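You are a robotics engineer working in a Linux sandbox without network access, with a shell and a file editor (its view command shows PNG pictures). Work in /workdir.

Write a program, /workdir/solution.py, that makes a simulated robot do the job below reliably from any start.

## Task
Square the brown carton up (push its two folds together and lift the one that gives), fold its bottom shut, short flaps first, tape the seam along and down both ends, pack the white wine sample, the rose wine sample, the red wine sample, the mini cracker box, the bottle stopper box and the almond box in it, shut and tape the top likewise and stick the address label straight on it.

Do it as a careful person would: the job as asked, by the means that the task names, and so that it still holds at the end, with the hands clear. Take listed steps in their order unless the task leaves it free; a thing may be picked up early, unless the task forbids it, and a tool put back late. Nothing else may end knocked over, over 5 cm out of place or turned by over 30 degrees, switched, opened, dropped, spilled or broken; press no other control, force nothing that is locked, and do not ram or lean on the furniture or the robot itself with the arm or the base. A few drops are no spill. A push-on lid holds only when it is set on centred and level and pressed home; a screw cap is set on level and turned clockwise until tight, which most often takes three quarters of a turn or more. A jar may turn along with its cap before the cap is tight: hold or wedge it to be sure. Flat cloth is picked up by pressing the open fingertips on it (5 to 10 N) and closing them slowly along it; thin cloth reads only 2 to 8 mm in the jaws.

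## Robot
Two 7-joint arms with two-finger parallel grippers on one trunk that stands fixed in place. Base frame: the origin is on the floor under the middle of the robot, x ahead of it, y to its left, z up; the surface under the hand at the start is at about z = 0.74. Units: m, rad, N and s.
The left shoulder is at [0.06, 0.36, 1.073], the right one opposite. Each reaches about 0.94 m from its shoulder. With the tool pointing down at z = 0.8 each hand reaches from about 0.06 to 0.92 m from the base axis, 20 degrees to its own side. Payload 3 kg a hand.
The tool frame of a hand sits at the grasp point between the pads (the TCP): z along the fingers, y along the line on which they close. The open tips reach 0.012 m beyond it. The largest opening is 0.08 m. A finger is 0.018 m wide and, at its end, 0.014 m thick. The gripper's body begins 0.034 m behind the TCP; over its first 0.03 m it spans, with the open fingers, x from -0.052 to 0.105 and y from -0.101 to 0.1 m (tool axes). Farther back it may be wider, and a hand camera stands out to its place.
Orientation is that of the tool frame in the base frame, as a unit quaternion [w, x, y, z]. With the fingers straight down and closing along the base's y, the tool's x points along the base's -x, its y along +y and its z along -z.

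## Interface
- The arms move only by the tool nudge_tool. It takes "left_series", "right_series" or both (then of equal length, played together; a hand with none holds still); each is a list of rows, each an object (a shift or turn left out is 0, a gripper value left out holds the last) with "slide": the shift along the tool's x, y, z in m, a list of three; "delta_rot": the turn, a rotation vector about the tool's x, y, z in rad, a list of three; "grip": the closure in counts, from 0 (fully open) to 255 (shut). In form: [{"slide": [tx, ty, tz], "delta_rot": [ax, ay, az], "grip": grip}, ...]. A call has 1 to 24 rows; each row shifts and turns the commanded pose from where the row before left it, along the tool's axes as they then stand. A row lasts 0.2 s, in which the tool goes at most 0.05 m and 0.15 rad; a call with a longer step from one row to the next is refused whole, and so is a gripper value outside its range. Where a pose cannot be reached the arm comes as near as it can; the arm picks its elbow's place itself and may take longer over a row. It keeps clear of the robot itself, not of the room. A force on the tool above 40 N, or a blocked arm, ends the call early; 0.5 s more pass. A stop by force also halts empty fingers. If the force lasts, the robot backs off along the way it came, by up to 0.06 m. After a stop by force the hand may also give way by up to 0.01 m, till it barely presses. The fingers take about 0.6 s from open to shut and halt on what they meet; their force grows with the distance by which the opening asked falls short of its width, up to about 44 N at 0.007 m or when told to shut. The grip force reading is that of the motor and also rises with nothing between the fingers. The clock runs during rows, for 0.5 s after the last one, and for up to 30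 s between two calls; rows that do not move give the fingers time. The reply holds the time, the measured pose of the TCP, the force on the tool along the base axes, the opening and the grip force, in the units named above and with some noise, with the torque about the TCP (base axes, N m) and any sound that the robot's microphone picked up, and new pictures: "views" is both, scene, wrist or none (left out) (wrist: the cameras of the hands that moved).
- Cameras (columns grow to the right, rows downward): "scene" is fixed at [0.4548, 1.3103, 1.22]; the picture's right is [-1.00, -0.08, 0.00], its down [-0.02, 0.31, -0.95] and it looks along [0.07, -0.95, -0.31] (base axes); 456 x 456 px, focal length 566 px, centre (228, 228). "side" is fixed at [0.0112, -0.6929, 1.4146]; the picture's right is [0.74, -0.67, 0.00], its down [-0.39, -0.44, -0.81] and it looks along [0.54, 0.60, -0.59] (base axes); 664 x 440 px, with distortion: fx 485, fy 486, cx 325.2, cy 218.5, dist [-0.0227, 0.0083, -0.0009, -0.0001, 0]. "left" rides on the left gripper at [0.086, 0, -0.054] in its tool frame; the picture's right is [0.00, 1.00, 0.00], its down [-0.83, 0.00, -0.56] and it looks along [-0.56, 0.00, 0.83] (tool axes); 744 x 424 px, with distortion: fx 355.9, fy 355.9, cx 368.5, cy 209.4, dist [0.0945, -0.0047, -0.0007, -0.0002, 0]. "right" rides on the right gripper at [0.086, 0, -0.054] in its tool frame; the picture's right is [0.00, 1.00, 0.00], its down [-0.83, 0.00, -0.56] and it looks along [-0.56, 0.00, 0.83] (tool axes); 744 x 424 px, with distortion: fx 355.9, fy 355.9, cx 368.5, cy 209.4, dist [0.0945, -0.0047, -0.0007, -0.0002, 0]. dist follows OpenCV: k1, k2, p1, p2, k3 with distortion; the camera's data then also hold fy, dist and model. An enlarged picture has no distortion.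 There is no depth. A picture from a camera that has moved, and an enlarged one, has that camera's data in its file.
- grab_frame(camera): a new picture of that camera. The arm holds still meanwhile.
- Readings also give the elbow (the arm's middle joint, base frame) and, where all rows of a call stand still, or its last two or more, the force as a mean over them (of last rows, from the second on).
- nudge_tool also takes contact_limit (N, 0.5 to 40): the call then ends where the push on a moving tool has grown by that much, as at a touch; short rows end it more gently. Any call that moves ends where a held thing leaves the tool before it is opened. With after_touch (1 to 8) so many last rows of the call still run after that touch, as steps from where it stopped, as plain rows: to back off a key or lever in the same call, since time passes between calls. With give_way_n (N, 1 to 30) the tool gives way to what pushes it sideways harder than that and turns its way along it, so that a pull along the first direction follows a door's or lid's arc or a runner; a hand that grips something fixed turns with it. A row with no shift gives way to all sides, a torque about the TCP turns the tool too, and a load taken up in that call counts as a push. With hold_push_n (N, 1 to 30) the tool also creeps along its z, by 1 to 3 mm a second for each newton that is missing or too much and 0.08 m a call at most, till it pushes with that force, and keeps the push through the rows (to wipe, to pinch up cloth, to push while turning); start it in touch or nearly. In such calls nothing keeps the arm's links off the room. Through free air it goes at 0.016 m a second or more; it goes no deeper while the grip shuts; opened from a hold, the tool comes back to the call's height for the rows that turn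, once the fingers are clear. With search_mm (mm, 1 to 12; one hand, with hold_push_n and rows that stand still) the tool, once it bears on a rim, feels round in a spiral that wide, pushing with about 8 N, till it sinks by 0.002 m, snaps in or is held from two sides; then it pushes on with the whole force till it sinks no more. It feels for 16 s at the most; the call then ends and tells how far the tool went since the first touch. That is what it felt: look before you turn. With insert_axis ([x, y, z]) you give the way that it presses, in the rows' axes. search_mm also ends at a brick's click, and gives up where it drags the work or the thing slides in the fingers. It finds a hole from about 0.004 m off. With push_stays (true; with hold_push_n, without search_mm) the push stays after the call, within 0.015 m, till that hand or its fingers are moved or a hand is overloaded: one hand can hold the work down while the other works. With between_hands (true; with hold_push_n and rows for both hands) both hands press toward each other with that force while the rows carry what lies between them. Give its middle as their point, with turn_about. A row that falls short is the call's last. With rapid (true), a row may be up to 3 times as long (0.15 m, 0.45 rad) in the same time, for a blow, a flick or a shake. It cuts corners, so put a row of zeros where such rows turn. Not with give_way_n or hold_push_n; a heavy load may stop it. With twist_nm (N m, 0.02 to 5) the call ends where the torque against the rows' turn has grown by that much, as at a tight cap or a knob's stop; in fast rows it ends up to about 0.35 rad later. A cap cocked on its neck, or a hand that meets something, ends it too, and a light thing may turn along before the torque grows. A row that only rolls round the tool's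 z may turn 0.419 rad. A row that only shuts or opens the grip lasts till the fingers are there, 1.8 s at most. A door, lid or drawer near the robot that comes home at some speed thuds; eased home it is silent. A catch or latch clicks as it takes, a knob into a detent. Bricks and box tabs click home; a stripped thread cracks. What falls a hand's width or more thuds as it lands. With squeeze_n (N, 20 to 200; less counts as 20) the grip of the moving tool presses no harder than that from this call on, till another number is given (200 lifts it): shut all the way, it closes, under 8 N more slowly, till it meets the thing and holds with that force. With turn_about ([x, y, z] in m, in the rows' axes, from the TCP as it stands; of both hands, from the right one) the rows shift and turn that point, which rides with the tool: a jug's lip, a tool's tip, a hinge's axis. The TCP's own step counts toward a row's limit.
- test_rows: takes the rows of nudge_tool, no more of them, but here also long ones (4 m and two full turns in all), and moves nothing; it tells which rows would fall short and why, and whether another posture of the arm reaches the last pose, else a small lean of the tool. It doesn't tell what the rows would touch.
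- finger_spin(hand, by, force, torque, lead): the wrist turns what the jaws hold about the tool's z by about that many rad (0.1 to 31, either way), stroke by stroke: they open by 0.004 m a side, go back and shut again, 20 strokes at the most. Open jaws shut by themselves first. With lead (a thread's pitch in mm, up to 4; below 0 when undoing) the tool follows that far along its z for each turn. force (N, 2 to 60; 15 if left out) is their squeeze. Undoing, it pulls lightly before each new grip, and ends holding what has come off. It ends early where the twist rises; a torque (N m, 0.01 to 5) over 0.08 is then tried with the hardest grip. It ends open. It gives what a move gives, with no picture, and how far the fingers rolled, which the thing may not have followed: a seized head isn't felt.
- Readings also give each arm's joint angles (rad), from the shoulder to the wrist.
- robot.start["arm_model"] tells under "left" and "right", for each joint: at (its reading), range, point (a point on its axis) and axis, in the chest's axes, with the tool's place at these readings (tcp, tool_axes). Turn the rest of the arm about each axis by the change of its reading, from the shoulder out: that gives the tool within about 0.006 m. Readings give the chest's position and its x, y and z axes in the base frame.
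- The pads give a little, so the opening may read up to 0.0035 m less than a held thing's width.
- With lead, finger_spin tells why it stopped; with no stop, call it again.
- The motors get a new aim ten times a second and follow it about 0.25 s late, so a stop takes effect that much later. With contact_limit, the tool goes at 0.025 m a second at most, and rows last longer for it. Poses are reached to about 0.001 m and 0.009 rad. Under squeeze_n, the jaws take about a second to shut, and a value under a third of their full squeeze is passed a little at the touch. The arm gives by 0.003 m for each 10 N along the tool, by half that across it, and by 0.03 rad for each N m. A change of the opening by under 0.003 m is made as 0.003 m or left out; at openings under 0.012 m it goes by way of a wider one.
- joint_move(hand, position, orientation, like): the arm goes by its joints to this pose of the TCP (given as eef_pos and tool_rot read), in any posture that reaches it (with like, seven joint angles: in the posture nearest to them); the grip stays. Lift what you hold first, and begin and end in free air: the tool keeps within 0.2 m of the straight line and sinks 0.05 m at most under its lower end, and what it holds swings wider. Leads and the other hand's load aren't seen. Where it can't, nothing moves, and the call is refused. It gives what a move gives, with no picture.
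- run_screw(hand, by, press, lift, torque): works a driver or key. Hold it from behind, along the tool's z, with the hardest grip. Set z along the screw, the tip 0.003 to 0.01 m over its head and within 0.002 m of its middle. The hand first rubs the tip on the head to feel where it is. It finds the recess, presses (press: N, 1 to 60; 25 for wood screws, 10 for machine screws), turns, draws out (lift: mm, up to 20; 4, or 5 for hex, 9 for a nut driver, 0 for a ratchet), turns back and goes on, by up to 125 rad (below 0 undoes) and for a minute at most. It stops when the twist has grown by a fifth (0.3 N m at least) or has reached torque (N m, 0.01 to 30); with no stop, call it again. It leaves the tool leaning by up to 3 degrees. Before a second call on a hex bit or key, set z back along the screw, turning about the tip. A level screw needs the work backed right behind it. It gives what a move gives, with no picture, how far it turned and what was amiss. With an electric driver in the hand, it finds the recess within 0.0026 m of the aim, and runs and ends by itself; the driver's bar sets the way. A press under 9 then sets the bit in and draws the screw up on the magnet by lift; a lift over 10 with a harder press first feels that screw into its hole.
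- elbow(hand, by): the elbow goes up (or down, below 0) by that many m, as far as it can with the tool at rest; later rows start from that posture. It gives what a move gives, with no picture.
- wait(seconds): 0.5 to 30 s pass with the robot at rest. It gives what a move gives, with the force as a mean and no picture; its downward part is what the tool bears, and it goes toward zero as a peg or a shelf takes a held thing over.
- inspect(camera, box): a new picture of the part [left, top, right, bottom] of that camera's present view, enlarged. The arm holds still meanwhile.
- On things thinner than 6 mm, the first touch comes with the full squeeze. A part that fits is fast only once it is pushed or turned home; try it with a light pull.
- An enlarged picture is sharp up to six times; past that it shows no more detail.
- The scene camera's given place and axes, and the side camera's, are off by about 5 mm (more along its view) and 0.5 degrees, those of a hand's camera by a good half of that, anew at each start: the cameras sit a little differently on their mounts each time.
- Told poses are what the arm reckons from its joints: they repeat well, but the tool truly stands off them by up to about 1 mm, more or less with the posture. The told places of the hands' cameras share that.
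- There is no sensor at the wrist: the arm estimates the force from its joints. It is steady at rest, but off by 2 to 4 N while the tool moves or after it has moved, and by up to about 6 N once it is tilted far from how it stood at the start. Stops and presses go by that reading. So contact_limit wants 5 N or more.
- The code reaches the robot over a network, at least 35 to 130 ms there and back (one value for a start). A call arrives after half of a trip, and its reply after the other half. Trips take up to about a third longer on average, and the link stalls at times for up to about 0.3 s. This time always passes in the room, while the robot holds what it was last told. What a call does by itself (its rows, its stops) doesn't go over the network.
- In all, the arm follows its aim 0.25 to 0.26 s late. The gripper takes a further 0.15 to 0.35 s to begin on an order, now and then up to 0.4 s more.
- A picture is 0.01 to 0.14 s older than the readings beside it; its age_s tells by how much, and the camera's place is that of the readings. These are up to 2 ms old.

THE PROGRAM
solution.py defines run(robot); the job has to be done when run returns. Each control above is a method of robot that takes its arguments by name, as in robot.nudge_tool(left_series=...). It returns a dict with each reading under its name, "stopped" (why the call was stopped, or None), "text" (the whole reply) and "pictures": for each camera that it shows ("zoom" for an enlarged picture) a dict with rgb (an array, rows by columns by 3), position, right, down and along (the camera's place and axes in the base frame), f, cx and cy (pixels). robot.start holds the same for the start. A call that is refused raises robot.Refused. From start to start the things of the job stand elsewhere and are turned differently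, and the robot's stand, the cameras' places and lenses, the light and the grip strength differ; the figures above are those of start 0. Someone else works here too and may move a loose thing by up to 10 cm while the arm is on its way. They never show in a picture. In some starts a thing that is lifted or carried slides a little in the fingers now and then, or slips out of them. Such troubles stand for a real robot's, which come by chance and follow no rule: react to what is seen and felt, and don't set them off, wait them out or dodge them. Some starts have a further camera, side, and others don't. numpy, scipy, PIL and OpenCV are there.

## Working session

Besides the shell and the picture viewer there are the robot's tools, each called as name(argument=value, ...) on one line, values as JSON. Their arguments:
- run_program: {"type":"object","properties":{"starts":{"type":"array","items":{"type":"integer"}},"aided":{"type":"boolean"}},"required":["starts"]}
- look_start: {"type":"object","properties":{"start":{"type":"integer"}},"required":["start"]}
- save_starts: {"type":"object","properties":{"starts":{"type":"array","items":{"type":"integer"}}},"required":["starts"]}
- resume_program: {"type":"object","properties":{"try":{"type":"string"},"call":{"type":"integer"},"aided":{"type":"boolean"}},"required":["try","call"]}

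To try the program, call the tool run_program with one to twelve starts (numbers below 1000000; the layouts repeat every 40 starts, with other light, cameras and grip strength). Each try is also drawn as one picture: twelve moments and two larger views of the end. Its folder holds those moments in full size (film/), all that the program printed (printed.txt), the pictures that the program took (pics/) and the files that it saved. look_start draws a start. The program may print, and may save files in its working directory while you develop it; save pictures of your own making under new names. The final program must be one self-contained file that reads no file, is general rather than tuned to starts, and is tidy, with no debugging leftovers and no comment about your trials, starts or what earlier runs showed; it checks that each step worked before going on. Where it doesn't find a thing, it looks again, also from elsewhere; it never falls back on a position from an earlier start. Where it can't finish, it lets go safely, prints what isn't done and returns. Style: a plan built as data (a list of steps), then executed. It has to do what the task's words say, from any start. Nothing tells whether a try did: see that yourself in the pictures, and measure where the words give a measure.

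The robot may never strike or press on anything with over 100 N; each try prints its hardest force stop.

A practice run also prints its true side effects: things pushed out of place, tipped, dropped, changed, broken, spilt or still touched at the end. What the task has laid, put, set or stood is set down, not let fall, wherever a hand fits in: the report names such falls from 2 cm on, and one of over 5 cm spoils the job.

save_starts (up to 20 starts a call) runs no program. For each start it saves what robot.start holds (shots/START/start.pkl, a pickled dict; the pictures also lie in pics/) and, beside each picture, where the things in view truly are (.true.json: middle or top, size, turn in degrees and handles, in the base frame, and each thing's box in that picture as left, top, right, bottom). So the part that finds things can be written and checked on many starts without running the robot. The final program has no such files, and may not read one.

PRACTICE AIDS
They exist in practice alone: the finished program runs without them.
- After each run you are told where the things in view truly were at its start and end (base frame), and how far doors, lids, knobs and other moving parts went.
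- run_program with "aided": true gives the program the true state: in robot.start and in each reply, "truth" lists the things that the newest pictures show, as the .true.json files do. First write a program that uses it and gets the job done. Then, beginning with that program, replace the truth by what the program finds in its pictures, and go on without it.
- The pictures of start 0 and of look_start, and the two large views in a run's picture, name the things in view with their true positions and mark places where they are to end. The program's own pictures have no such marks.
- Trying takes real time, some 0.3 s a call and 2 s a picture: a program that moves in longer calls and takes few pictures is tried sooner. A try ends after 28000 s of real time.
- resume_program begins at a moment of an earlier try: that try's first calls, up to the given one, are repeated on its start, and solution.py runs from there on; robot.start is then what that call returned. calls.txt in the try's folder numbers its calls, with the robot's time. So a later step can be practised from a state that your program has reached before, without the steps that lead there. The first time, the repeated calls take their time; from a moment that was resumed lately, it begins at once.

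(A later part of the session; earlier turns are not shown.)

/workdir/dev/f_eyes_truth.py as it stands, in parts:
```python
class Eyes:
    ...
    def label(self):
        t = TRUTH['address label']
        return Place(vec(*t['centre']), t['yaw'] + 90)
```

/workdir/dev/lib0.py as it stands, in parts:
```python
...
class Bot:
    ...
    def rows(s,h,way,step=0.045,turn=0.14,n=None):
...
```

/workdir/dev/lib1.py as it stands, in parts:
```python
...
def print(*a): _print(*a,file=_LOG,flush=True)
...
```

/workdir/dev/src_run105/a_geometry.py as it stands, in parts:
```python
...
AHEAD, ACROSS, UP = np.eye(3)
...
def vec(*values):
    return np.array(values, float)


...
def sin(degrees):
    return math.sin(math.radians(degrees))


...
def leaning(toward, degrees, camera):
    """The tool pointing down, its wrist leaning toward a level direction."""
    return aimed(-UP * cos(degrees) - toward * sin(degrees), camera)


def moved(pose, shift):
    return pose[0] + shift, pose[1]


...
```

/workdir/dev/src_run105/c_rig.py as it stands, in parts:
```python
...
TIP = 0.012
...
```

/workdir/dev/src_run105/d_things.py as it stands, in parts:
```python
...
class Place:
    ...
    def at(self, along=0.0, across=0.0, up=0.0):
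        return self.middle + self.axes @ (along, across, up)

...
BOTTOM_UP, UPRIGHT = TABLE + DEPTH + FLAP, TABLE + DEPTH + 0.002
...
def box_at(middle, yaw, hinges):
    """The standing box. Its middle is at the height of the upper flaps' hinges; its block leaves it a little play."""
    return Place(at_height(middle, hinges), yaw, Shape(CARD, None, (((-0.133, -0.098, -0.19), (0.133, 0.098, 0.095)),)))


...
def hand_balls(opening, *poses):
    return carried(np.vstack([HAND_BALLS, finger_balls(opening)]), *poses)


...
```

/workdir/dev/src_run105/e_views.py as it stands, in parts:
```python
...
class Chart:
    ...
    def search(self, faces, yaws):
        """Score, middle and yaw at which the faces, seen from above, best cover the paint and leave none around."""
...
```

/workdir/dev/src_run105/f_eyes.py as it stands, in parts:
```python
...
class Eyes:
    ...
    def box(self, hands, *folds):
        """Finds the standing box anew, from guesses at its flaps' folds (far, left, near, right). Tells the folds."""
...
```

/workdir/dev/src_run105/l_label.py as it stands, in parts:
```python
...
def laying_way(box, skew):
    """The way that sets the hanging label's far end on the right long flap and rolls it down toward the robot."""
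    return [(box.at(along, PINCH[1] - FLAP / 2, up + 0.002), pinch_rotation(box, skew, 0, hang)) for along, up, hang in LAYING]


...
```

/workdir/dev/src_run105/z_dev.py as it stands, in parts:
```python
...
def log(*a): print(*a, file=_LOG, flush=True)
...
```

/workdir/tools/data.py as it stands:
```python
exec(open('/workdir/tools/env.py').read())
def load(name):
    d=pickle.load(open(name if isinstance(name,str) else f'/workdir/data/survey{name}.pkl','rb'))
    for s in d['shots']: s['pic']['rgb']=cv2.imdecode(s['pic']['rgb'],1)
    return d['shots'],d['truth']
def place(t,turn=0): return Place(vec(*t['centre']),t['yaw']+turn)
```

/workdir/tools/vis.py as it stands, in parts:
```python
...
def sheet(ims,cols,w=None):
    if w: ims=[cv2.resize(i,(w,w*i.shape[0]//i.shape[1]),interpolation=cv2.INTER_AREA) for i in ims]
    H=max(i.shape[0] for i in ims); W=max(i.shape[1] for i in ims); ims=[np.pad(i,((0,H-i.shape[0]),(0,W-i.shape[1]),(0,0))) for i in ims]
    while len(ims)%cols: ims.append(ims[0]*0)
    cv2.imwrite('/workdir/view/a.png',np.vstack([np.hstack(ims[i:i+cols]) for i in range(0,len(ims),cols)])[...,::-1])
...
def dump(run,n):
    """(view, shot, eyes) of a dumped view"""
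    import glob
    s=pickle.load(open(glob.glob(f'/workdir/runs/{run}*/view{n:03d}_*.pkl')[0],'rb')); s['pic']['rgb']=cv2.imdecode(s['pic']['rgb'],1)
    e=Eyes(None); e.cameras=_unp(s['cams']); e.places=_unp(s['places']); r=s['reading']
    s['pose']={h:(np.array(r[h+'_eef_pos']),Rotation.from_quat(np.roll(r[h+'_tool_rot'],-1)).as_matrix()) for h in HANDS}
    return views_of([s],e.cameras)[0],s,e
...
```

```bash
cd /workdir && grep -n "def box(" -A48 src/f_eyes.py; grep -n "def box_faces" -A28 src/*.py | cut -d- -f3-; for d in runs/100_* runs/102_* runs/105_* runs/106_*; do echo -n "$d "; awk '/^== /{s=$2; n=0} s~/^fold/ && /CMP box/{n++; if(n<=2){t=$0; sub(/.*err/,"",t); sub(/l-?[0-9]+ r-?[0-9]+/,"",t); sub(/z0.*/,"",t); printf "%s|",t; k=0}} s~/^fold/ && n==2 && / e \[/{k++; if(k==4||k==5){t=$0; sub(/.*F/,"",t); sub(/w0.*/,"",t); printf "%s",t}}' $d/log.txt; echo; done | sed 's/runs.//; s/_start/ /; s/  */ /g; s/\[ /[/g' | cut -c1-200
```

```text
221:    def box(self, hands, *folds):
222-        """Finds the standing box anew, from guesses at its flaps' folds (far, left, near, right). Tells the folds."""
223-        box = self.places["carton"]
224-        hinges = box.middle[2]
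225-        values = self.carton(self.watch(box, *hands), lambda values: box_faces(hinges, values),
226-                             [vec(*box.middle[:2], box.yaw, 0, *fold) for fold in folds],
227-                             vec(0.05, 0.05, 15, 0.2 if hinges == UPRIGHT else 3, 5, 5, 5, 5))
228-        self.places["carton"] = box_at(values, values[2], hinges)
229-        compare('box', self.places["carton"])  # dev
230-        return values[4:]
231-
232-    def upright_flaps(self):
233-        """The hands at whose sides a long flap stands up."""
234-        box = self.places["carton"]
235-        views = self.watch(box, *HANDS)
236-        guess = Guess(CARD, lambda folds: box_faces(box.middle[2], [*box.middle[:2], box.yaw, 0, *folds]),
237-                      vec(75, 0, 75, 0), np.full(4, 3))
238-        fit(views, [guess])
239-        shown = [np.concatenate([view.shows(guess.faces(guess.values), index, DIM_CARD) for view in views]) for index in (4, 8)]
240-        log('    NOTE flaps', *('%.1f' % points.mean() for points in shown))  # dev
241-        return {hand for hand, points in zip(HANDS, shown) if points.mean() > 0.45}
242-
243-    def in_box(self, view, name):
244-        """Whether a view from above shows an item's paint inside the open box."""
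245-        shape = SHAPES[name][0]
246-        points = self.places["carton"].outer(grid(np.arange(-0.11, 0.11, 0.004), np.arange(-0.075, 0.075, 0.004), -0.06))
247-        colours, clear = view.colours(points[None])
248-        share = (likeness(colours, shape.paint) * clear).sum() * 0.004 ** 2 / shape.size[:2].prod()
249-        log('    inbox', name, '%.2f' % share)  # dev
250-        return share > 0.15
251-
252-    def gun_seat(self):
253-        """How far the gun has slid in the right hand (along the tool's x), and how it is tipped between the pads."""
254-        (p, rotation), view = self.rig.pose(RIGHT), self.view(RIGHT)
255-
256-        def held(points, values=np.zeros(5)):
257-            turned = (points - GRIP) @ IN_HAND @ (turn(UP, values[4]) @ turn(ACROSS, values[3])).T
258-            return (turned + values[:3]) @ rotation.T + p
259-
260-        def beginning(paint, mark, shifts, tipped):
261-            """How far from a mark on the gun, toward its roller, a paint begins."""
262-            points = mark + grid(shifts, np.linspace(-0.004, 0.004, 5), 0)
263-            colours, _ = view.colours(held(points, vec(0, 0, 0, tipped, 0)).reshape(5, -1, 3))
264-            return shifts[np.argmin(np.cumsum(likeness(colours, paint).mean(0) - 0.5))]
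265-
266-        view.clear[:] = 1
267-        butt = beginning(RED, vec(-0.152, -0.018, 0.017), np.arange(0.04, 0.12, 0.001), 0)
268-        if butt > 0.045:
269-            log('    handle %.1f [0 0 0 0 far]' % (-1000 * butt), true_seat(p, rotation))  # dev
src/f_eyes.py:34:def box_faces(hinges, values):
    """The standing box, from its middle, bearing and skew and the folds of its far, left, near and right flaps."""
    x, y, yaw, skew, *folds = values
    along, across = heading(yaw) * (LENGTH / 2 + 0.002), heading(yaw + 90 + skew) * (WIDTH / 2 + 0.002)
    foot = vec(x, y, TABLE) + [along - across, along + across, across - along, -along - across]
    faces = [foot]
    for a, b, fold, lower in zip(foot, np.roll(foot, -1, 0), folds, (0.004, 0, 0.004, 0)):
        hinge = (hinges - TABLE - lower) * UP
        tip = hinge + FLAP * (UP * cos(fold) + heading(bearing(b - a) + 90) * sin(fold))
        faces += [[a, b, b + hinge, a + hinge], [a + hinge, b + hinge, b + tip, a + tip]]
    return np.array(faces)


def far_hand(box):
    """The hand that has the shorter way to the box's far end."""
    return LEFT if box.at(0.2)[1] > -0.01 else RIGHT


def watch_pose(hand, box):
    """A hand beside and above the box, its camera looking at it."""
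    outward = SIDE[hand] * box.across
    return at_height(box.middle + 0.27 * outward, 1.12), leaning(outward, 15, outward)


def slit_darkness(views, blank):
    """How much darker than the card the two slits are that a flat carton shows beside its middle."""
    lines = blank.outer(np.array([[(x, y, 0.012) for y in (-0.12, -0.1, -0.08, -0.06, 0.06, 0.08, 0.1, 0.12)]
                                  for x in np.arange(-0.045, -0.025, 0.001)]))
    seen = [view.colours(lines) for view in views]
100 10 [-1 1] -0.4 f0 b-0 w83 | [0 2] -0.3 f-2 b-2 w83 | [-1 -1 13] [-2 2 13] [-1 0] -0.4 f-2 b0 w90 | [-2 2] -0.4 f-2 b0 w90 | [-4 0 12] [-1 2 12] 
100 11 [0 0] -0.5 f0 b-0 w83 | [2 2] 0.0 f-1 b-1 w83 | [-3 1 14] [-1 2 11] [0 0] -0.1 f-2 b0 w90 | [1 3] -0.0 f-2 b0 w90 | [0 0 10] [-2 2 9] 
100 12 [0 0] -0.4 f0 b-0 w83 | [2 1] -0.0 f-1 b-2 w83 | [-2 0 11] [0 1 10] [1 1] -0.1 f-2 b1 w90 | [1 2] -0.0 f-2 b1 w90 | [-1 0 12] [-1 -2 6] 
100 13 [0 0] -0.3 f0 b-0 w83 | [1 2] 0.1 f-2 b-2 w83 | [-3 0 13] [-3 3 11] [1 0] 0.2 f-2 b-0 w90 | [-1 3] 0.5 f-2 b-0 w90 | [-2 1 12] [-1 2 13] 
100 16 [1 0] -0.7 f0 b0 w83 | [2 2] -0.4 f-2 b-1 w83 | [-2 1 12] [-2 1 9] [1 -1] -0.6 f-2 b1 w90 | [0 2] -0.5 f-2 b1 w90 | [-1 1 10] [-1 2 10] 
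100 2 [0 0] -0.2 f0 b-0 w84 | [3 1] -0.4 f-2 b-2 w84 | [-1 -2 10] [-1 0 8] [1 0] -0.6 f-2 b0 w90 | [1 3] -0.3 f-2 b0 w90 | [-4 0 11] [-2 -1 9] 
100 25 [1 0] -1.9 f0 b-0 w82 | [2 3] -1.0 f-2 b-2 w82 | [0 -2 14] [1 -1 10] [0 -1] 0.1 f-2 b1 w90 | [1 3] -0.2 f-2 b1 w90 | [0 -3 10] [-1 -4 9] 
100 5 [0 1] -0.5 f0 b0 w83 | [2 1] -0.5 f-2 b-2 w83 | [0 -1 8] [2 3 9] [1 1] -0.2 f-2 b1 w90 | [0 2] -0.2 f-2 b1 w90 | [-1 0 11] [1 2 8] 
100 6 [0 -1] -0.8 f0 b-0 w82 | [3 0] -0.4 f-2 b-2 w82 | [0 -1 14] [0 -1 13] [0 -2] -0.6 f-0 b1 w90 | [0 1] 0.0 f-0 b1 w90 | [-4 -1 11] [-1 -1 14] 
100 68 [-1 1] -0.8 f0 b-0 w83 | [1 1] -0.1 f-1 b-1 w83 | [-3 -1 13] [-3 -1 10] [0 1] -0.6 f-2 b1 w90 | [-1 3] -0.2 f-2 b1 w90 | [-1 -1 11] [-1 1 9] 
102 100 [0 0] -0.8 f0 b-0 w84 | [3 1] -0.4 f-2 b-2 w84 | [0 -1 11] [-2 0 12] [0 0] -0.1 f-1 b1 w90 | [0 1] 0.2 f-1 b1 w90 | [-5 -2 12] [-3 -2 7] 
102 102 [0 1] -0.3 f0 b-0 w84 | [3 3] -1.2 f-2 b-1 w84 | [0 -2 11] [-3 -1 9] [0 1] 0.6 f-2 b1 w90 | [1 3] -0.0 f-2 b1 w90 | [-2 -4 12] [-3 -2 9] 
102 80 [1 2] -0.7 f0 b0 w82 | [3 4] 0.3 f-1 b-2 w82 | [-2 0 14] [0 2 9] [1 2] 0.1 f-2 b1 w90 | [2 5] 0.3 f-2 b1 w90 | [-1 1 11] [-1 0 9] 
102 81 [1 0] -0.7 f0 b-0 w82 | [2 2] -0.1 f-1 b-2 w82 | [-5 1 11] [-2 2 10] [1 1] 0.1 f-2 b1 w90 | [0 2] 0.2 f-2 b1 w90 | [1 0 9] [1 0 8] 
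102 83 [0 -1] -0.7 f0 b0 w83 | [3 2] -0.2 f-1 b-1 w83 | [0 0 10] [3 3 12] [0 0] -0.1 f-2 b1 w90 | [0 2] -0.4 f-2 b1 w90 | [-3 -1 9] [-4 1 8] 
102 84 [-1 2] -1.2 f0 b0 w83 | [0 4] -0.2 f-2 b-1 w83 | [-5 -2 13] [-1 1 10] [-1 2] -0.9 f-2 b0 w90 | [-1 2] -1.1 f-2 b0 w90 | [-1 -2 -1] [4 10 3] 
102 87 [1 0] -0.7 f0 b-0 w83 | [3 3] -0.4 f-2 b-1 w83 | [-2 1 12] [-2 2 8] [1 1] -0.1 f-2 b0 w90 | [1 3] 0.0 f-2 b0 w90 | [-4 -1 8] [-2 0 6] 
102 88 [1 1] -0.8 f0 b-0 w84 | [4 3] 0.2 f-1 b-2 w84 | [-2 1 12] [0 2 10] [0 1] -0.3 f-2 b1 w90 | [1 4] -0.4 f-2 b1 w90 | [-3 0 11] [-2 2 8] 
102 94 [-1 0] -0.2 f0 b0 w82 | [1 2] -0.0 f-1 b-2 w82 | [-2 1 8] [-1 2 10] [-1 1] 0.3 f-2 b1 w90 | [-1 3] -0.1 f-2 b1 w90 | [-4 0 12] [-4 0 6] 
102 95 [0 -2] -0.9 f0 b0 w83 | [3 0] -0.5 f-2 b-2 w83 | [1 0 14] [0 2 11] [0 -2] 0.3 f-1 b1 w90 | [1 1] 0.2 f-1 b1 w90 | [0 0 11] [-4 -1 9] 
102 97 [-1 0] -0.5 f0 b-0 w83 | [0 2] -0.3 f-1 b-1 w83 | [-2 -2 10] [0 0 10] [-1 1] -0.5 f-1 b1 w90 | [-1 2] -0.2 f-1 b1 w90 | [-2 -1 10] [-1 -1 8] 
102 99 [0 0] -0.7 f1 b-0 w83 | [2 2] -0.2 f-2 b-2 w83 | [-1 0 11] [0 0 10] [1 1] 0.0 f-2 b0 w90 | [2 2] -0.3 f-2 b0 w90 | [-1 0 10] [0 2 9] 
105 101 [0 1] -0.6 f0 b0 w86 | [2 3] -0.0 f-2 b-2 w86 | [1 0 12] [-3 2 10] [-1 0] -0.0 f-2 b0 w90 | [0 1] 0.1 f-2 b0 w90 | [2 0 2] [0 -1 -3] 
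105 103 [0 -1] -0.4 f0 b0 w83 | [2 2] -0.3 f-2 b-1 w83 | [-2 1 12] [-2 2 12] [-1 -1] -0.1 f-2 b1 w90 | [0 2] -0.1 f-2 b0 w90 | [2 2 10] [-2 2 11] 
105 104 [-1 0] -0.4 f0 b0 w83 | [2 1] -0.1 f-2 b-2 w83 | [0 2 16] [0 4 14] [-1 0] 0.1 f-2 b1 w90 | [0 2] 0.1 f-2 b1 w90 | [0 -1 14] [0 4 11] 
105 105 [0 0] -0.7 f0 b-0 w82 | [2 1] -0.1 f-1 b-1 w82 | [0 0 9] [0 1 10] [1 0] -0.4 f-1 b1 w90 | [1 3] -0.2 f-1 b1 w90 | [-2 -1 7] [-2 0 8] 
105 106 [-1 -1] -0.5 f0 b0 w82 | [1 1] -0.2 f-2 b-1 w82 | [-4 1 12] [-2 2 9] [0 0] 0.1 f-2 b1 w90 | [1 2] -0.1 f-2 b1 w90 | [-6 0 13] [-1 1 8] 
105 107 [0 1] -0.1 f0 b-0 w82 | [2 0] -0.1 f-1 b-1 w82 | [-4 0 12] [-2 2 10] [0 1] 0.1 f-1 b0 w90 | [0 1] 0.2 f-1 b0 w90 | [-2 1 9] [-1 2 10] 
105 109 [0 0] -0.5 f0 b-0 w83 | [2 1] -1.0 f-2 b-2 w83 | [-3 0 12] [-3 0 10] [0 0] -0.2 f-1 b0 w90 | [1 2] -0.3 f-1 b0 w90 | [-3 -2 10] [-2 0 9] 
105 3 [0 0] -1.3 f0 b-0 w83 | [2 3] 0.4 f-2 b-1 w83 | [-4 1 12] [-2 3 10] [0 -1] -0.1 f-2 b0 w90 | [1 3] -0.1 f-2 b0 w90 | [-4 1 10] [-4 2 8] 
105 88 [0 -1] -1.3 f0 b0 w82 | [3 3] 0.1 f-1 b-1 w82 | [-1 1 12] [-2 2 10] [0 -1] -0.2 f-2 b0 w90 | [1 4] -0.3 f-2 b0 w90 | [-2 1 11] [-2 2 9] 
105 89 [0 1] -0.7 f0 b-0 w83 | [0 4] -0.8 f-2 b-2 w83 | [-2 1 10] [0 2 8] [1 2] -0.5 f-2 b0 w90 | [0 4] -0.4 f-2 b0 w90 | [-3 1 11] [-1 1 8] 
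105 92 [2 0] -0.3 f0 b-0 w83 | [3 1] -0.2 f-2 b-2 w83 | [-1 0 13] [0 0 12] [2 0] -0.1 f-1 b1 w90 | [1 1] -0.0 f-1 b1 w90 | [-5 0 13] [-3 1 11] 
105 98 [0 0] -0.4 f0 b-0 w83 | [2 2] 0.0 f-2 b-1 w83 | [-1 0 14] [-1 0 10] [0 0] 0.2 f-1 b1 w90 | [0 2] 0.5 f-1 b1 w90 | [-6 0 11] [-2 -1 9] 
106 101 [0 0] -0.8 f0 b-0 w82 | [1 4] 0.0 f-1 b-2 w82 | [0 0 12] [0 0 11] [0 2] -0.9 f-2 b0 w90 | [0 4] -0.1 f-2 b0 w90 | [-1 1 11] [-1 1 11] 
106 140 [0 0] -1.1 f0 b-0 w81 | [1 2] 0.0 f-2 b-1 w81 | [1 0 8] [1 1 12] [1 1] -0.2 f-2 b0 w90 | [0 3] 0.1 f-2 b0 w90 | [-2 0 11] [0 0 9] 
106 141 [0 0] -0.5 f0 b-0 w83 | [2 1] -0.0 f-2 b-2 w83 | [0 1 10] [1 3 9] [1 1] 0.1 f-2 b0 w90 | [0 2] 0.0 f-2 b0 w90 | [0 -1 10] [2 2 7] 
106 145 [1 3] -0.5 f0 b-0 w83 | [0 6] -0.4 f-2 b-2 w83 | [-4 0 13] [0 1 -1] 
106 147 [0 0] -0.6 f0 b-0 w83 | [2 1] -0.6 f-1 b-2 w83 | [-2 2 12] [0 5 10] [0 0] -0.2 f-2 b0 w90 | [0 2] -0.1 f-2 b0 w90 | [1 3 13] [0 5 11] 
106 181 [0 0] -0.3 f0 b-0 w83 | [2 1] -0.3 f-2 b-2 w83 | [0 -2 12] [1 0 13] [0 1] -0.1 f-1 b0 w90 | [0 2] -0.0 f-1 b0 w90 | [0 -1 12] [2 -1 12] 
```

```bash
cd /workdir && cat > tools/fs.py <<'E'
import re,glob,collections,sys
C=collections.Counter(); bad=[]
for f in sorted(glob.glob('/workdir/runs/09[0-9]_*/log.txt')+glob.glob('/workdir/runs/1[0-9][0-9]_*/log.txt')):
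    s='';v=None
    for l in open(f):
        if l.startswith('== '): s=l.split()[1]
        if not s.startswith('fold'): continue
        if m:=re.search(r'carton \[([^\]]*)\] (\d+) ([\d.]+)',l): v=list(map(float,m[1].split())); n=int(m[2]); sc=m[3]
        elif (m:=re.search(r'CMP box.* l(-?\d+) r(-?\d+) f(-?\d+) b(-?\d+)',l)) and v and len(v)==8 and n>260:
            t=list(map(int,m.groups())); k=(s,'true down',(t[2]>25)+(t[3]>25),'seen',(v[5]>25)+(v[7]>25)); C[k]+=1
            if k[2]!=k[4]: bad.append((f[14:-8],s,t,[round(x) for x in v[4:]],sc))
for k in sorted(C): print(k,C[k])
for b in bad[:25]: print(*b)
E
python3 tools/fs.py; grep -n "def carton(" -A22 src/f_eyes.py; grep -n "def watch(" -A14 src/f_eyes.py; grep -n "def shows" -A16 src/e_views.py; grep -n "creased" src/*.py | cut -c1-140;  grep -n "def stuck_label" -A16 src/f_eyes.py
```

```text
('fold', 'true down', 0, 'seen', 0) 68
('fold', 'true down', 1, 'seen', 1) 50
('fold', 'true down', 1, 'seen', 2) 8
('fold', 'true down', 2, 'seen', 2) 58
('fold2', 'true down', 0, 'seen', 0) 65
('fold2', 'true down', 1, 'seen', 1) 56
('fold2', 'true down', 2, 'seen', 2) 56
090_start0 fold [86, 89, -2, 51] [90, 62, 90, 67] 0.79
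092_start25 fold [85, 89, -2, 49] [90, 62, 90, 69] 0.76
100_start12 fold [86, 89, -1, 50] [90, 61, 90, 67] 0.79
100_start2 fold [86, 89, -2, 50] [90, 62, 90, 66] 0.75
102_start87 fold [86, 89, -2, 50] [75, 53, 75, 51] 0.75
102_start94 fold [86, 89, -1, 49] [90, 62, 90, 64] 0.78
105_start105 fold [85, 89, -1, 49] [90, 61, 90, 66] 0.78
106_start141 fold [86, 89, -1, 50] [90, 69, 90, 67] 0.76
197:    def carton(self, views, faces, starts, spread):
198-        """The best fit of the opened carton from some sets of values, looking farther afield while it is poor."""
199-        shifts = sorted(grid(*[np.linspace(-0.1, 0.1, 7)] * 2), key=np.linalg.norm)
200-        best = Guess(CARD, faces, None, None)
201-        for shift in shifts:
202-            for values in starts:
203-                guess = Guess(CARD, faces, np.append(values[:2] + shift, values[2:]), spread)
204-                fit(views, [guess], (0.02, 0.012, 0.006, 0.004))
205-                best = max(best, guess, key=lambda one: one.match * (one.seen > 30))
206-            if best.match > 0.75:
207-                break
208-        log('    carton', best.values, best.seen, '%.2f' % best.match, shift)  # dev
209-        if best.match < 0.5:
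210-            raise Trouble("the carton is not as it should be")
211-        return best.values
212-
213-    def tube(self, blank):
214-        """The lying carton's upper wall, and the angle of its short walls."""
215-        starts = [vec(*blank.at(foot + 0.17 * cos(angle))[:2], blank.yaw, angle)
216-                  for foot, angle in ((0.005, 80), (-0.01, 55), (-0.05, 25), (-0.085, 4))]
217-        x, y, yaw, angle = self.carton(self.watch(Place(blank.middle, 0), *HANDS), tube_faces, starts, vec(0.05, 0.05, 15, 20))
218-        compare('tube', Place(vec(x, y, angle), yaw))  # dev
219-        return Place(vec(x, y, TABLE + 0.002 + 0.17 * sin(angle)), yaw), angle
193:    def watch(self, box, *hands):
194-        self.come_to_watch(box, *hands)
195-        return list(map(self.view, hands))
196-
197-    def carton(self, views, faces, starts, spread):
198-        """The best fit of the opened carton from some sets of values, looking farther afield while it is poor."""
199-        shifts = sorted(grid(*[np.linspace(-0.1, 0.1, 7)] * 2), key=np.linalg.norm)
200-        best = Guess(CARD, faces, None, None)
201-        for shift in shifts:
202-            for values in starts:
203-                guess = Guess(CARD, faces, np.append(values[:2] + shift, values[2:]), spread)
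204-                fit(views, [guess], (0.02, 0.012, 0.006, 0.004))
205-                best = max(best, guess, key=lambda one: one.match * (one.seen > 30))
206-            if best.match > 0.75:
207-                break
96:    def shows(self, faces, index, paint):
97-        """Which points of one face, where it forms the outline, have its paint within and any other colour without."""
98-        edges, points, outward = self.outline(faces)
99-        (outer, inner), clear = self.colours(self.position + unit(points) + 0.008 * np.array([outward, -outward]))
100-        shown = (np.linalg.norm(outer - inner, axis=1) > 0.08) & (likeness(inner, paint) > 0.3)
101-        return shown[(clear.min(0) == 1) & (edges // 4 == index)]
102-
103-    def borders(self, faces, paint, reach):
104-        """Where paint ends near the faces' outline: edges, rays in the camera's axes, and how sharply (0 to 1)."""
105-        edges, points, outward = self.outline(faces)
106-        ranges = np.linalg.norm(points, axis=1, keepdims=True)
107-        offsets = ranges * 0.002 * np.arange(-1, 1.001, 1 / min(45, 7 + round(2500 * reach)))
108-        offsets *= offsets.shape[1] // 2
109-        colours, clear = self.colours(self.position + points[:, None] + offsets[..., None] * outward[:, None])
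110-        drop = correlate1d(likeness(colours, paint), vec(1, 1, 1, 1, 0, -1, -1, -1, -1) / 4)
111-        contrast = np.linalg.norm(correlate1d(colours, vec(1, 0, -1), 1), axis=2)
112-        score = np.maximum(drop, 0) * contrast * np.exp(-0.5 * (offsets / reach) ** 2) * (minimum_filter1d(clear, 9) == 1)
src/i_flaps.py:67:    job.creased.add(hand)
src/i_flaps.py:102:        left_to_do = set(HANDS) - job.creased or eyes.upright_flaps()
src/i_flaps.py:105:        if job.creased:
src/k_pack.py:76:        job.creased, job.rolled = set(), False
src/x_plan.py:13:        self.creased, self.dragged = set(), []
298:    def stuck_label(self):
299-        """The label's place on top of the box, or None."""
300-        box, label = self.places["carton"], SHAPES["label"][0]
301-        shape = replace(label, faces=label.faces * (1, 1, 0) + (UPRIGHT + 0.003 - TABLE) * UP)
302-        place = self.find(self.watch(box, *HANDS), "label", [shape], box.middle, ["carton"])
303-        return place if place and covered(place.middle, box, 0) else None
```

```bash
cd /workdir && python3 - <<'E'
exec(open('tools/vis.py').read())
ims=[]
for r,n in (('106_start101',103),('106_start101',110)):
    v,s,e=dump(r,n); ims.append(cv2.resize(s['pic']['rgb'][40:360,200:560],None,fx=1.6,fy=1.6,interpolation=cv2.INTER_CUBIC))
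im=cv2.imread('runs/106_start101/film/10_1059s.png')[:,120:520,::-1]; ims.append(im)
sheet(ims,3)
E
```

```text
(no output)
```

View /workdir/view/a.png

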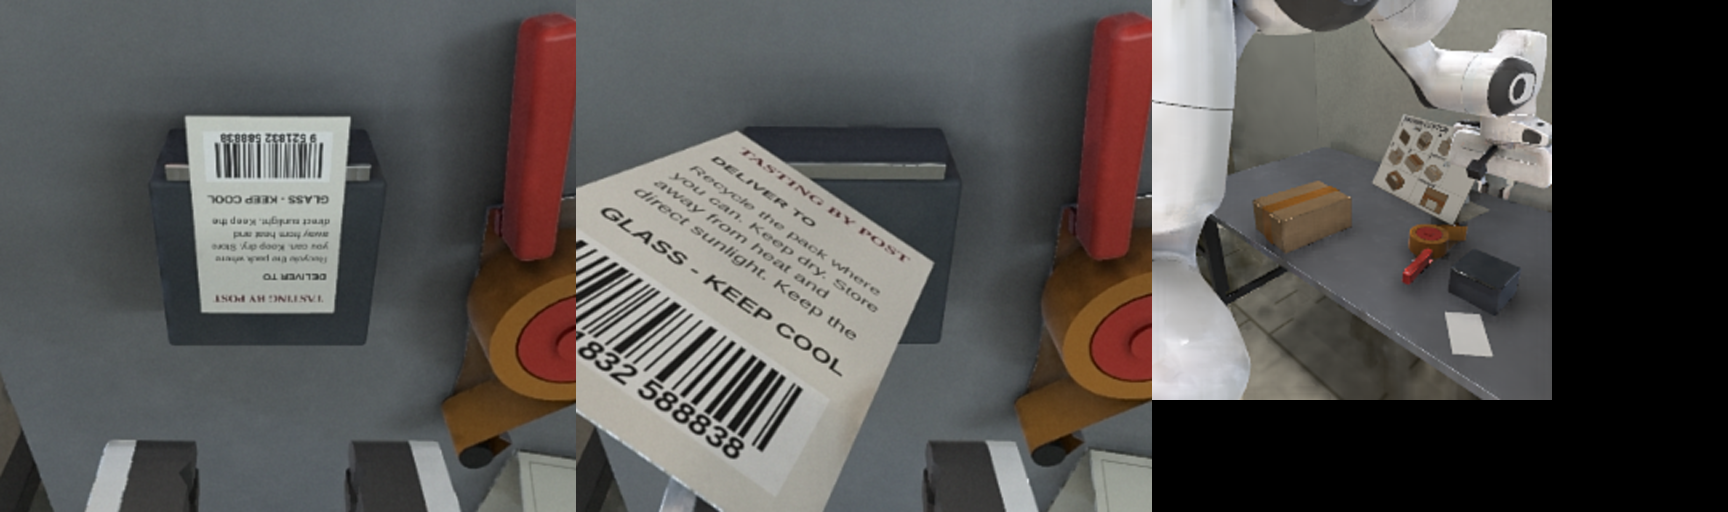

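```bash
cd /workdir && grep -n "def label_report" -A14 src/z_dev.py; grep -n '"label"' src/d_things.py | cut -c1-220; cat > tools/lb.py <<'E'
import pickle,glob,sys,re,numpy as np
for d in sorted(sum([glob.glob(f'/workdir/runs/{r}_*') for r in sys.argv[1:]],[])):
    fs=sorted(glob.glob(d+'/view*_label_*.pkl')+glob.glob(d+'/view*_press_*.pkl'))
    if len(fs)<7: continue
    T=[]
    for f in fs:
        s=pickle.load(open(f,'rb')); T.append(s.get('truth') or s['reading'].get('truth'))
    if d==0: print(s.keys())
    def get(ts,n): 
        for t in ts:
            if t and n in t: return t[n]
    a,b=get(T[:4],'brown carton'),get(T[5:7],'brown carton'); l=get(T[5:7],'address label')
    log=open(d+'/log.txt').read(); m=re.findall(r'CMP label.*(err.*)',log)
    print(d[14:],a and b and np.round((np.array(b['centre'])-a['centre'])*1e3,1),l and {k:v for k,v in l.items() if k in('centre','tilt','size')},m[-1] if m else '',*re.findall('LABEL.*',log))
E
python3 tools/lb.py 100 102 105 106 | cut -c1-200; python3 -c "
import pickle;s=pickle.load(open('runs/106_start101/view105_label_r.pkl','rb'));print(s.keys())"
```

```text
67:def label_report(box):
68-    if t := TRUTH.get('address label'): log('    LABEL', np.round(box.inner(vec(*t['centre'])) * 1000), 'yaw %.1f tilt %s' % (wrap(t['yaw'] + 90 - box.yaw, 180), t['tilt']))
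69-_suppress = suppress
70-class suppress(_suppress):
71-    def __exit__(self, t, e, tb):
72-        if e: log('SUPPRESSED', str(e)[:90], ' '.join(f.name for f in traceback.extract_tb(tb)))
73-        return super().__exit__(t, e, tb)
74-ZOOMS = True; _T = [0]
75-def trouble(job):
76-    log('TROUBLE %s @%s' % (str(sys.exc_info()[1])[:110], ' '.join(f.name + ':%d' % f.lineno for f in traceback.extract_tb(sys.exc_info()[2])[1:])))
77-    _T[0] += 1; _save(job, 't%d' % _T[0])
78-    if _T[0] > 11: raise KeyboardInterrupt
79-def _pack(o):
80-    if isinstance(o, Place): return {'__place': (o.middle, o.yaw, next(((n, i) for n, L in SHAPES.items() for i, s in enumerate(L) if s is o.shape), o.shape and 'box'))}
81-    if isinstance(o, Camera): return {'__cam': (o.error, o.table)}
137:    "label": [Shape(PAPER, block_faces((-0.0575, -0.0385, 0.075), (0.0575, 0.0385, 0.075)),
100_start10 [-5.  0.  0.] {'centre': [0.575, 0.12, 0.845], 'size': [0.076, 0.114, 0.0], 'tilt': 0} err [-1  1] 0.1  LABEL [  3. -45.   2.] yaw -0.1 tilt 0
100_start11 [-4. -2.  0.] {'centre': [0.542, 0.128, 0.845], 'size': [0.076, 0.114, 0.0], 'tilt': 0} err [0 0] -0.3  LABEL [  2. -42.   2.] yaw 0.1 tilt 0
100_start12 [-3.  0.  0.] {'centre': [0.535, 0.126, 0.845], 'size': [0.076, 0.114, 0.0], 'tilt': 0} err [1 1] -0.4  LABEL [  3. -43.   2.] yaw -0.7 tilt 0
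100_start13 [-5. -2.  0.] {'centre': [0.576, 0.099, 0.845], 'size': [0.076, 0.114, 0.0], 'tilt': 0} err [-1  0] -0.3  LABEL [  3. -44.   2.] yaw 0.7 tilt 0
100_start16 [-2. -1.  0.] {'centre': [0.543, 0.146, 0.845], 'size': [0.076, 0.114, 0.0], 'tilt': 0} err [0 0] -0.2  LABEL [  2. -42.   2.] yaw 1.0 tilt 0
100_start2 [0. 0. 0.] {'centre': [0.508, -0.448, 0.815], 'size': [0.076, 0.114, 0.0], 'tilt': 0} err [1 1] -0.3  LABEL [ -0. -44.   2.] yaw 1.8 tilt 0
100_start25 [-6. -1.  0.] {'centre': [0.601, 0.085, 0.846], 'size': [0.076, 0.114, 0.0], 'tilt': 2} err [1 0] 0.1  LABEL [  5. -44.   2.] yaw -0.7 tilt 0
100_start5 [-3. -4.  0.] {'centre': [0.571, 0.115, 0.845], 'size': [0.076, 0.114, 0.0], 'tilt': 0} err [0 0] 0.0  LABEL [ -0. -47.   2.] yaw 0.2 tilt 0
100_start6 [-3. -3.  0.] {'centre': [0.577, 0.117, 0.845], 'size': [0.076, 0.114, 0.0], 'tilt': 0} err [-1 -2] 0.1  LABEL [  1. -42.   2.] yaw 0.7 tilt 0
100_start68 [-7. -1.  0.] {'centre': [0.556, 0.146, 0.845], 'size': [0.076, 0.114, 0.0], 'tilt': 0} err [0 1] 0.1  LABEL [  3. -43.   2.] yaw 1.5 tilt 0
102_start100 [-4. -1.  0.] {'centre': [0.591, 0.079, 0.845], 'size': [0.076, 0.114, 0.0], 'tilt': 0} err [ 0 -1] -0.1  LABEL [  2. -42.   2.] yaw 1.2 tilt 0
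102_start102 [-3. -1.  0.] {'centre': [0.518, 0.146, 0.845], 'size': [0.076, 0.114, 0.0], 'tilt': 0} err [ 1 -1] 0.5  LABEL [  1. -43.   2.] yaw 1.2 tilt 0
102_start80 [-5.  0.  0.] {'centre': [0.534, 0.14, 0.845], 'size': [0.076, 0.114, 0.0], 'tilt': 0} err [1 0] -0.5  LABEL [  2. -44.   2.] yaw 1.4 tilt 0
102_start81 [-4. -1.  0.] {'centre': [0.556, 0.144, 0.845], 'size': [0.076, 0.114, 0.0], 'tilt': 0} err [0 0] -0.3  LABEL [  1. -43.   2.] yaw 2.2 tilt 0
102_start83 [-6. -1.  0.] {'centre': [0.535, 0.16, 0.845], 'size': [0.076, 0.114, 0.0], 'tilt': 0} err [ 1 -1] -0.1  LABEL [  3. -42.   2.] yaw 1.0 tilt 0
102_start84 [-4.  0.  0.] {'centre': [0.557, 0.118, 0.845], 'size': [0.076, 0.114, 0.0], 'tilt': 0} err [0 2] -0.5  LABEL [  5. -45.   2.] yaw -0.4 tilt 0
102_start87 [-3.  0.  0.] {'centre': [0.556, 0.126, 0.845], 'size': [0.076, 0.114, 0.0], 'tilt': 0} err [3 0] 0.2  LABEL [  2. -42.   2.] yaw 1.2 tilt 0
102_start88 [-4. -1.  0.] {'centre': [0.533, 0.125, 0.845], 'size': [0.076, 0.114, 0.0], 'tilt': 0} err [1 1] 0.3  LABEL [  2. -43.   2.] yaw 1.4 tilt 0
102_start94 [-5.  0.  0.] {'centre': [0.59, 0.144, 0.845], 'size': [0.076, 0.114, 0.0], 'tilt': 0} err [0 1] 0.2  LABEL [  1. -45.   2.] yaw 0.2 tilt 0
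102_start95 [-1. -1.  0.] {'centre': [0.577, 0.096, 0.846], 'size': [0.076, 0.114, 0.0], 'tilt': 0} err [ 1 -1] 0.3  LABEL [  4. -43.   2.] yaw 0.6 tilt 0
102_start97 [-5. -1.  0.] {'centre': [0.565, 0.12, 0.845], 'size': [0.076, 0.114, 0.0], 'tilt': 0} err [0 1] -0.2  LABEL [  2. -45.   2.] yaw 0.1 tilt 0
102_start99 [-5. -2.  0.] {'centre': [0.533, 0.14, 0.845], 'size': [0.076, 0.114, 0.0], 'tilt': 0} err [1 0] 0.4  LABEL [  1. -44.   2.] yaw 1.3 tilt 0
105_start101 [-7. -1.  0.] {'centre': [0.605, 0.113, 0.845], 'size': [0.076, 0.114, 0.0], 'tilt': 0} err [1 1] -0.0  LABEL [  1. -46.   2.] yaw 1.7 tilt 0
105_start103 [-4.  0.  0.] {'centre': [0.536, 0.121, 0.845], 'size': [0.076, 0.114, 0.0], 'tilt': 0} err [-1  0] -0.3  LABEL [  4. -43.   2.] yaw 1.3 tilt 0
105_start104 [-3. -1.  0.] {'centre': [0.516, 0.182, 0.845], 'size': [0.076, 0.114, 0.0], 'tilt': 0} err [0 0] -0.3  LABEL [  2. -43.   2.] yaw 1.2 tilt 0
105_start105 [-5. -1.  0.] {'centre': [0.589, 0.084, 0.845], 'size': [0.076, 0.114, 0.0], 'tilt': 0} err [-1  0] -0.1  LABEL [  2. -42.   2.] yaw 1.0 tilt 0
105_start106 [-3. -1.  0.] {'centre': [0.577, 0.118, 0.845], 'size': [0.076, 0.114, 0.0], 'tilt': 0} err [0 1] 0.4  LABEL [  5. -46.   2.] yaw -0.4 tilt 0
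105_start107 [-5.  0.  0.] {'centre': [0.585, 0.098, 0.845], 'size': [0.076, 0.114, 0.0], 'tilt': 0} err [ 0 -1] 0.3  LABEL [  2. -42.   2.] yaw 0.1 tilt 0
105_start109 [-3. -1.  0.] {'centre': [0.555, 0.157, 0.845], 'size': [0.076, 0.114, 0.0], 'tilt': 0} err [0 0] 0.1  LABEL [  3. -43.   2.] yaw 0.3 tilt 0
105_start3 [-3. -1.  0.] {'centre': [0.532, 0.166, 0.846], 'size': [0.076, 0.114, 0.0], 'tilt': 1} err [2 1] -0.2  LABEL [  1. -43.   2.] yaw 1.4 tilt 0
105_start88 [-4. -2.  0.] {'centre': [0.532, 0.126, 0.845], 'size': [0.076, 0.114, 0.0], 'tilt': 0} err [2 1] 0.3  LABEL [  2. -44.   2.] yaw 0.6 tilt 0
105_start89 [-5. -1.  0.] {'centre': [0.537, 0.157, 0.845], 'size': [0.076, 0.114, 0.0], 'tilt': 0} err [2 2] 0.1  LABEL [ -1. -43.   2.] yaw 0.3 tilt 0
105_start92 [-4. -1.  0.] {'centre': [0.535, 0.119, 0.845], 'size': [0.076, 0.114, 0.0], 'tilt': 0} err [1 0] -0.5  LABEL [  3. -42.   2.] yaw -0.7 tilt 0
105_start98 [ 0. -2.  0.] {'centre': [0.572, 0.099, 0.845], 'size': [0.076, 0.114, 0.0], 'tilt': 0} err [0 0] 0.4  LABEL [  1. -44.   2.] yaw 0.2 tilt 0
106_start101 [-6.  0.  0.] {'centre': [0.595, -0.13, 1.062], 'size': [0.076, 0.114, 0.0], 'tilt': 92} err [129  22] 13.0 tilt 90
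106_start140 [-5.  0.  0.] {'centre': [0.614, 0.082, 0.845], 'size': [0.076, 0.114, 0.0], 'tilt': 0} err [1 2] -0.2  LABEL [  2. -46.   2.] yaw -0.4 tilt 0
106_start141 [-6. -1.  0.] {'centre': [0.611, 0.078, 0.846], 'size': [0.076, 0.114, 0.0], 'tilt': 1} err [0 0] -0.2  LABEL [  3. -45.   2.] yaw 0.6 tilt 0
106_start147 [-2.  0.  0.] {'centre': [0.587, 0.08, 0.845], 'size': [0.076, 0.114, 0.0], 'tilt': 0} err [0 0] 0.3  LABEL [  3. -43.   2.] yaw 1.0 tilt 0
106_start181 [-7. -2.  0.] {'centre': [0.611, 0.077, 0.845], 'size': [0.076, 0.114, 0.0], 'tilt': 0} err [0 0] 0.0  LABEL [  2. -44.   2.] yaw 2.5 tilt 0
dict_keys(['hand', 'tag', 'pic', 'truth', 'cams', 'places', 'reading'])
```

```bash
cd /workdir && cat > tools/fe.py <<'E'
import re,glob,collections,sys,numpy as np
C=collections.defaultdict(list)
for f in sorted(glob.glob('/workdir/runs/09[0-9]_*/log.txt')+glob.glob('/workdir/runs/1[0-9][0-9]_*/log.txt')):
    s='';v=None;rows=[]
    for l in open(f):
        if l.startswith('== '): s=l.split()[1]
        if not s.startswith('fold'): continue
        if m:=re.search(r'carton \[([^\]]*)\] (\d+) ([\d.]+)',l): v=list(map(float,m[1].split())); n=int(m[2])
        elif (m:=re.search(r'CMP box.*err \[ *(-?\d+) +(-?\d+)\].* l(-?\d+) r(-?\d+) f(-?\d+) b(-?\d+)',l)) and v and len(v)==8:
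            rows.append((s,n,v,list(map(int,m.groups()))))
    for s in ('fold','fold2'):
        R=[r for r in rows if r[0]==s]; one=[r for r in R if (r[3][4]>25)!=(r[3][5]>25)]
        if not one: continue
        ri=4 if one[0][3][4]>25 else 5; li=9-ri
        for _,n,v,t in R:
            k=(s,'two' if n>260 else 'one',(t[4]>25)+(t[5]>25))
            if k[2]==0: C[k+('R',)].append((t[1]-1.5*t[ri],t[1]+1.5*(v[7]-t[ri])))
            if k[2]==1: C[k+('L',)].append((-t[1]-1.5*t[li],-t[1]+1.5*((v[5] if v[5]<25 else 0)-t[li])))
for k in sorted(C):
    a=np.array(C[k]); print(k,len(a),'nominal %.1f %.1f [%.0f %.0f]  fitted %.1f %.1f [%.0f %.0f]'%tuple(x for c in a.T for x in (c.mean(),c.std(),c.min(),c.max())))
E
python3 tools/fe.py; cat > /tmp/pin.py <<'E'
exec(open('/workdir/tools/vis.py').read())
box=box_at(vec(.55,.16,0),0,UPRIGHT)
for lean in (15,20,25,30):
  for along,across,op in ((.036,-.035,.02),(.036,-.025,.02),(.04,-.035,.008),(.04,-.043,.008)):
    R=leaning(box.across,lean,box.across); p=box.at(along,across,.009*sin(lean))-TIP*R[:,2]
    A=hand_balls(op,(p,R)); o=[]
    for skew in (0,20,-15,35):
        B=hand_balls(.02,moved(laying_way(box,skew)[-1],.005*AHEAD))
        o.append('%.0f'%(1e3*(np.linalg.norm(A[:,None,:3]-B[:,:3],axis=2)-A[:,None,3]-B[:,3]).min()))
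    print(lean,along,across,op,*o)
E
python3 /tmp/pin.py; grep -o "lab -\?[0-9]* c[-0-9.]*" /tmp/o1 /tmp/o2 | head -3
```

```text
('fold', 'one', 0, 'R') 58 nominal 4.1 1.2 [2 7]  fitted 16.8 1.9 [12 21]
('fold', 'two', 0, 'R') 61 nominal 0.0 0.8 [-2 2]  fitted 3.2 1.6 [-1 7]
('fold', 'two', 1, 'L') 58 nominal 2.6 1.1 [0 5]  fitted 2.9 2.0 [-2 9]
('fold2', 'one', 0, 'R') 56 nominal 1.8 1.3 [-0 6]  fitted 16.7 2.1 [11 21]
('fold2', 'two', 0, 'R') 65 nominal -0.2 1.4 [-4 2]  fitted 1.8 1.7 [-3 5]
('fold2', 'two', 1, 'L') 56 nominal 2.3 0.9 [0 4]  fitted 2.0 2.1 [-3 7]
15 0.036 -0.035 0.02 28 28 27 22
15 0.036 -0.025 0.02 36 37 36 31
15 0.04 -0.035 0.008 28 29 28 24
15 0.04 -0.043 0.008 22 22 21 17
20 0.036 -0.035 0.02 31 31 31 30
20 0.036 -0.025 0.02 39 39 40 39
20 0.04 -0.035 0.008 32 33 32 32
20 0.04 -0.043 0.008 26 26 25 24
25 0.036 -0.035 0.02 33 32 33 32
25 0.036 -0.025 0.02 41 41 41 40
25 0.04 -0.035 0.008 36 37 36 37
25 0.04 -0.043 0.008 29 30 29 30
30 0.036 -0.035 0.02 34 34 34 33
30 0.036 -0.025 0.02 41 41 42 41
30 0.04 -0.035 0.008 40 40 40 40
30 0.04 -0.043 0.008 33 34 33 34
```

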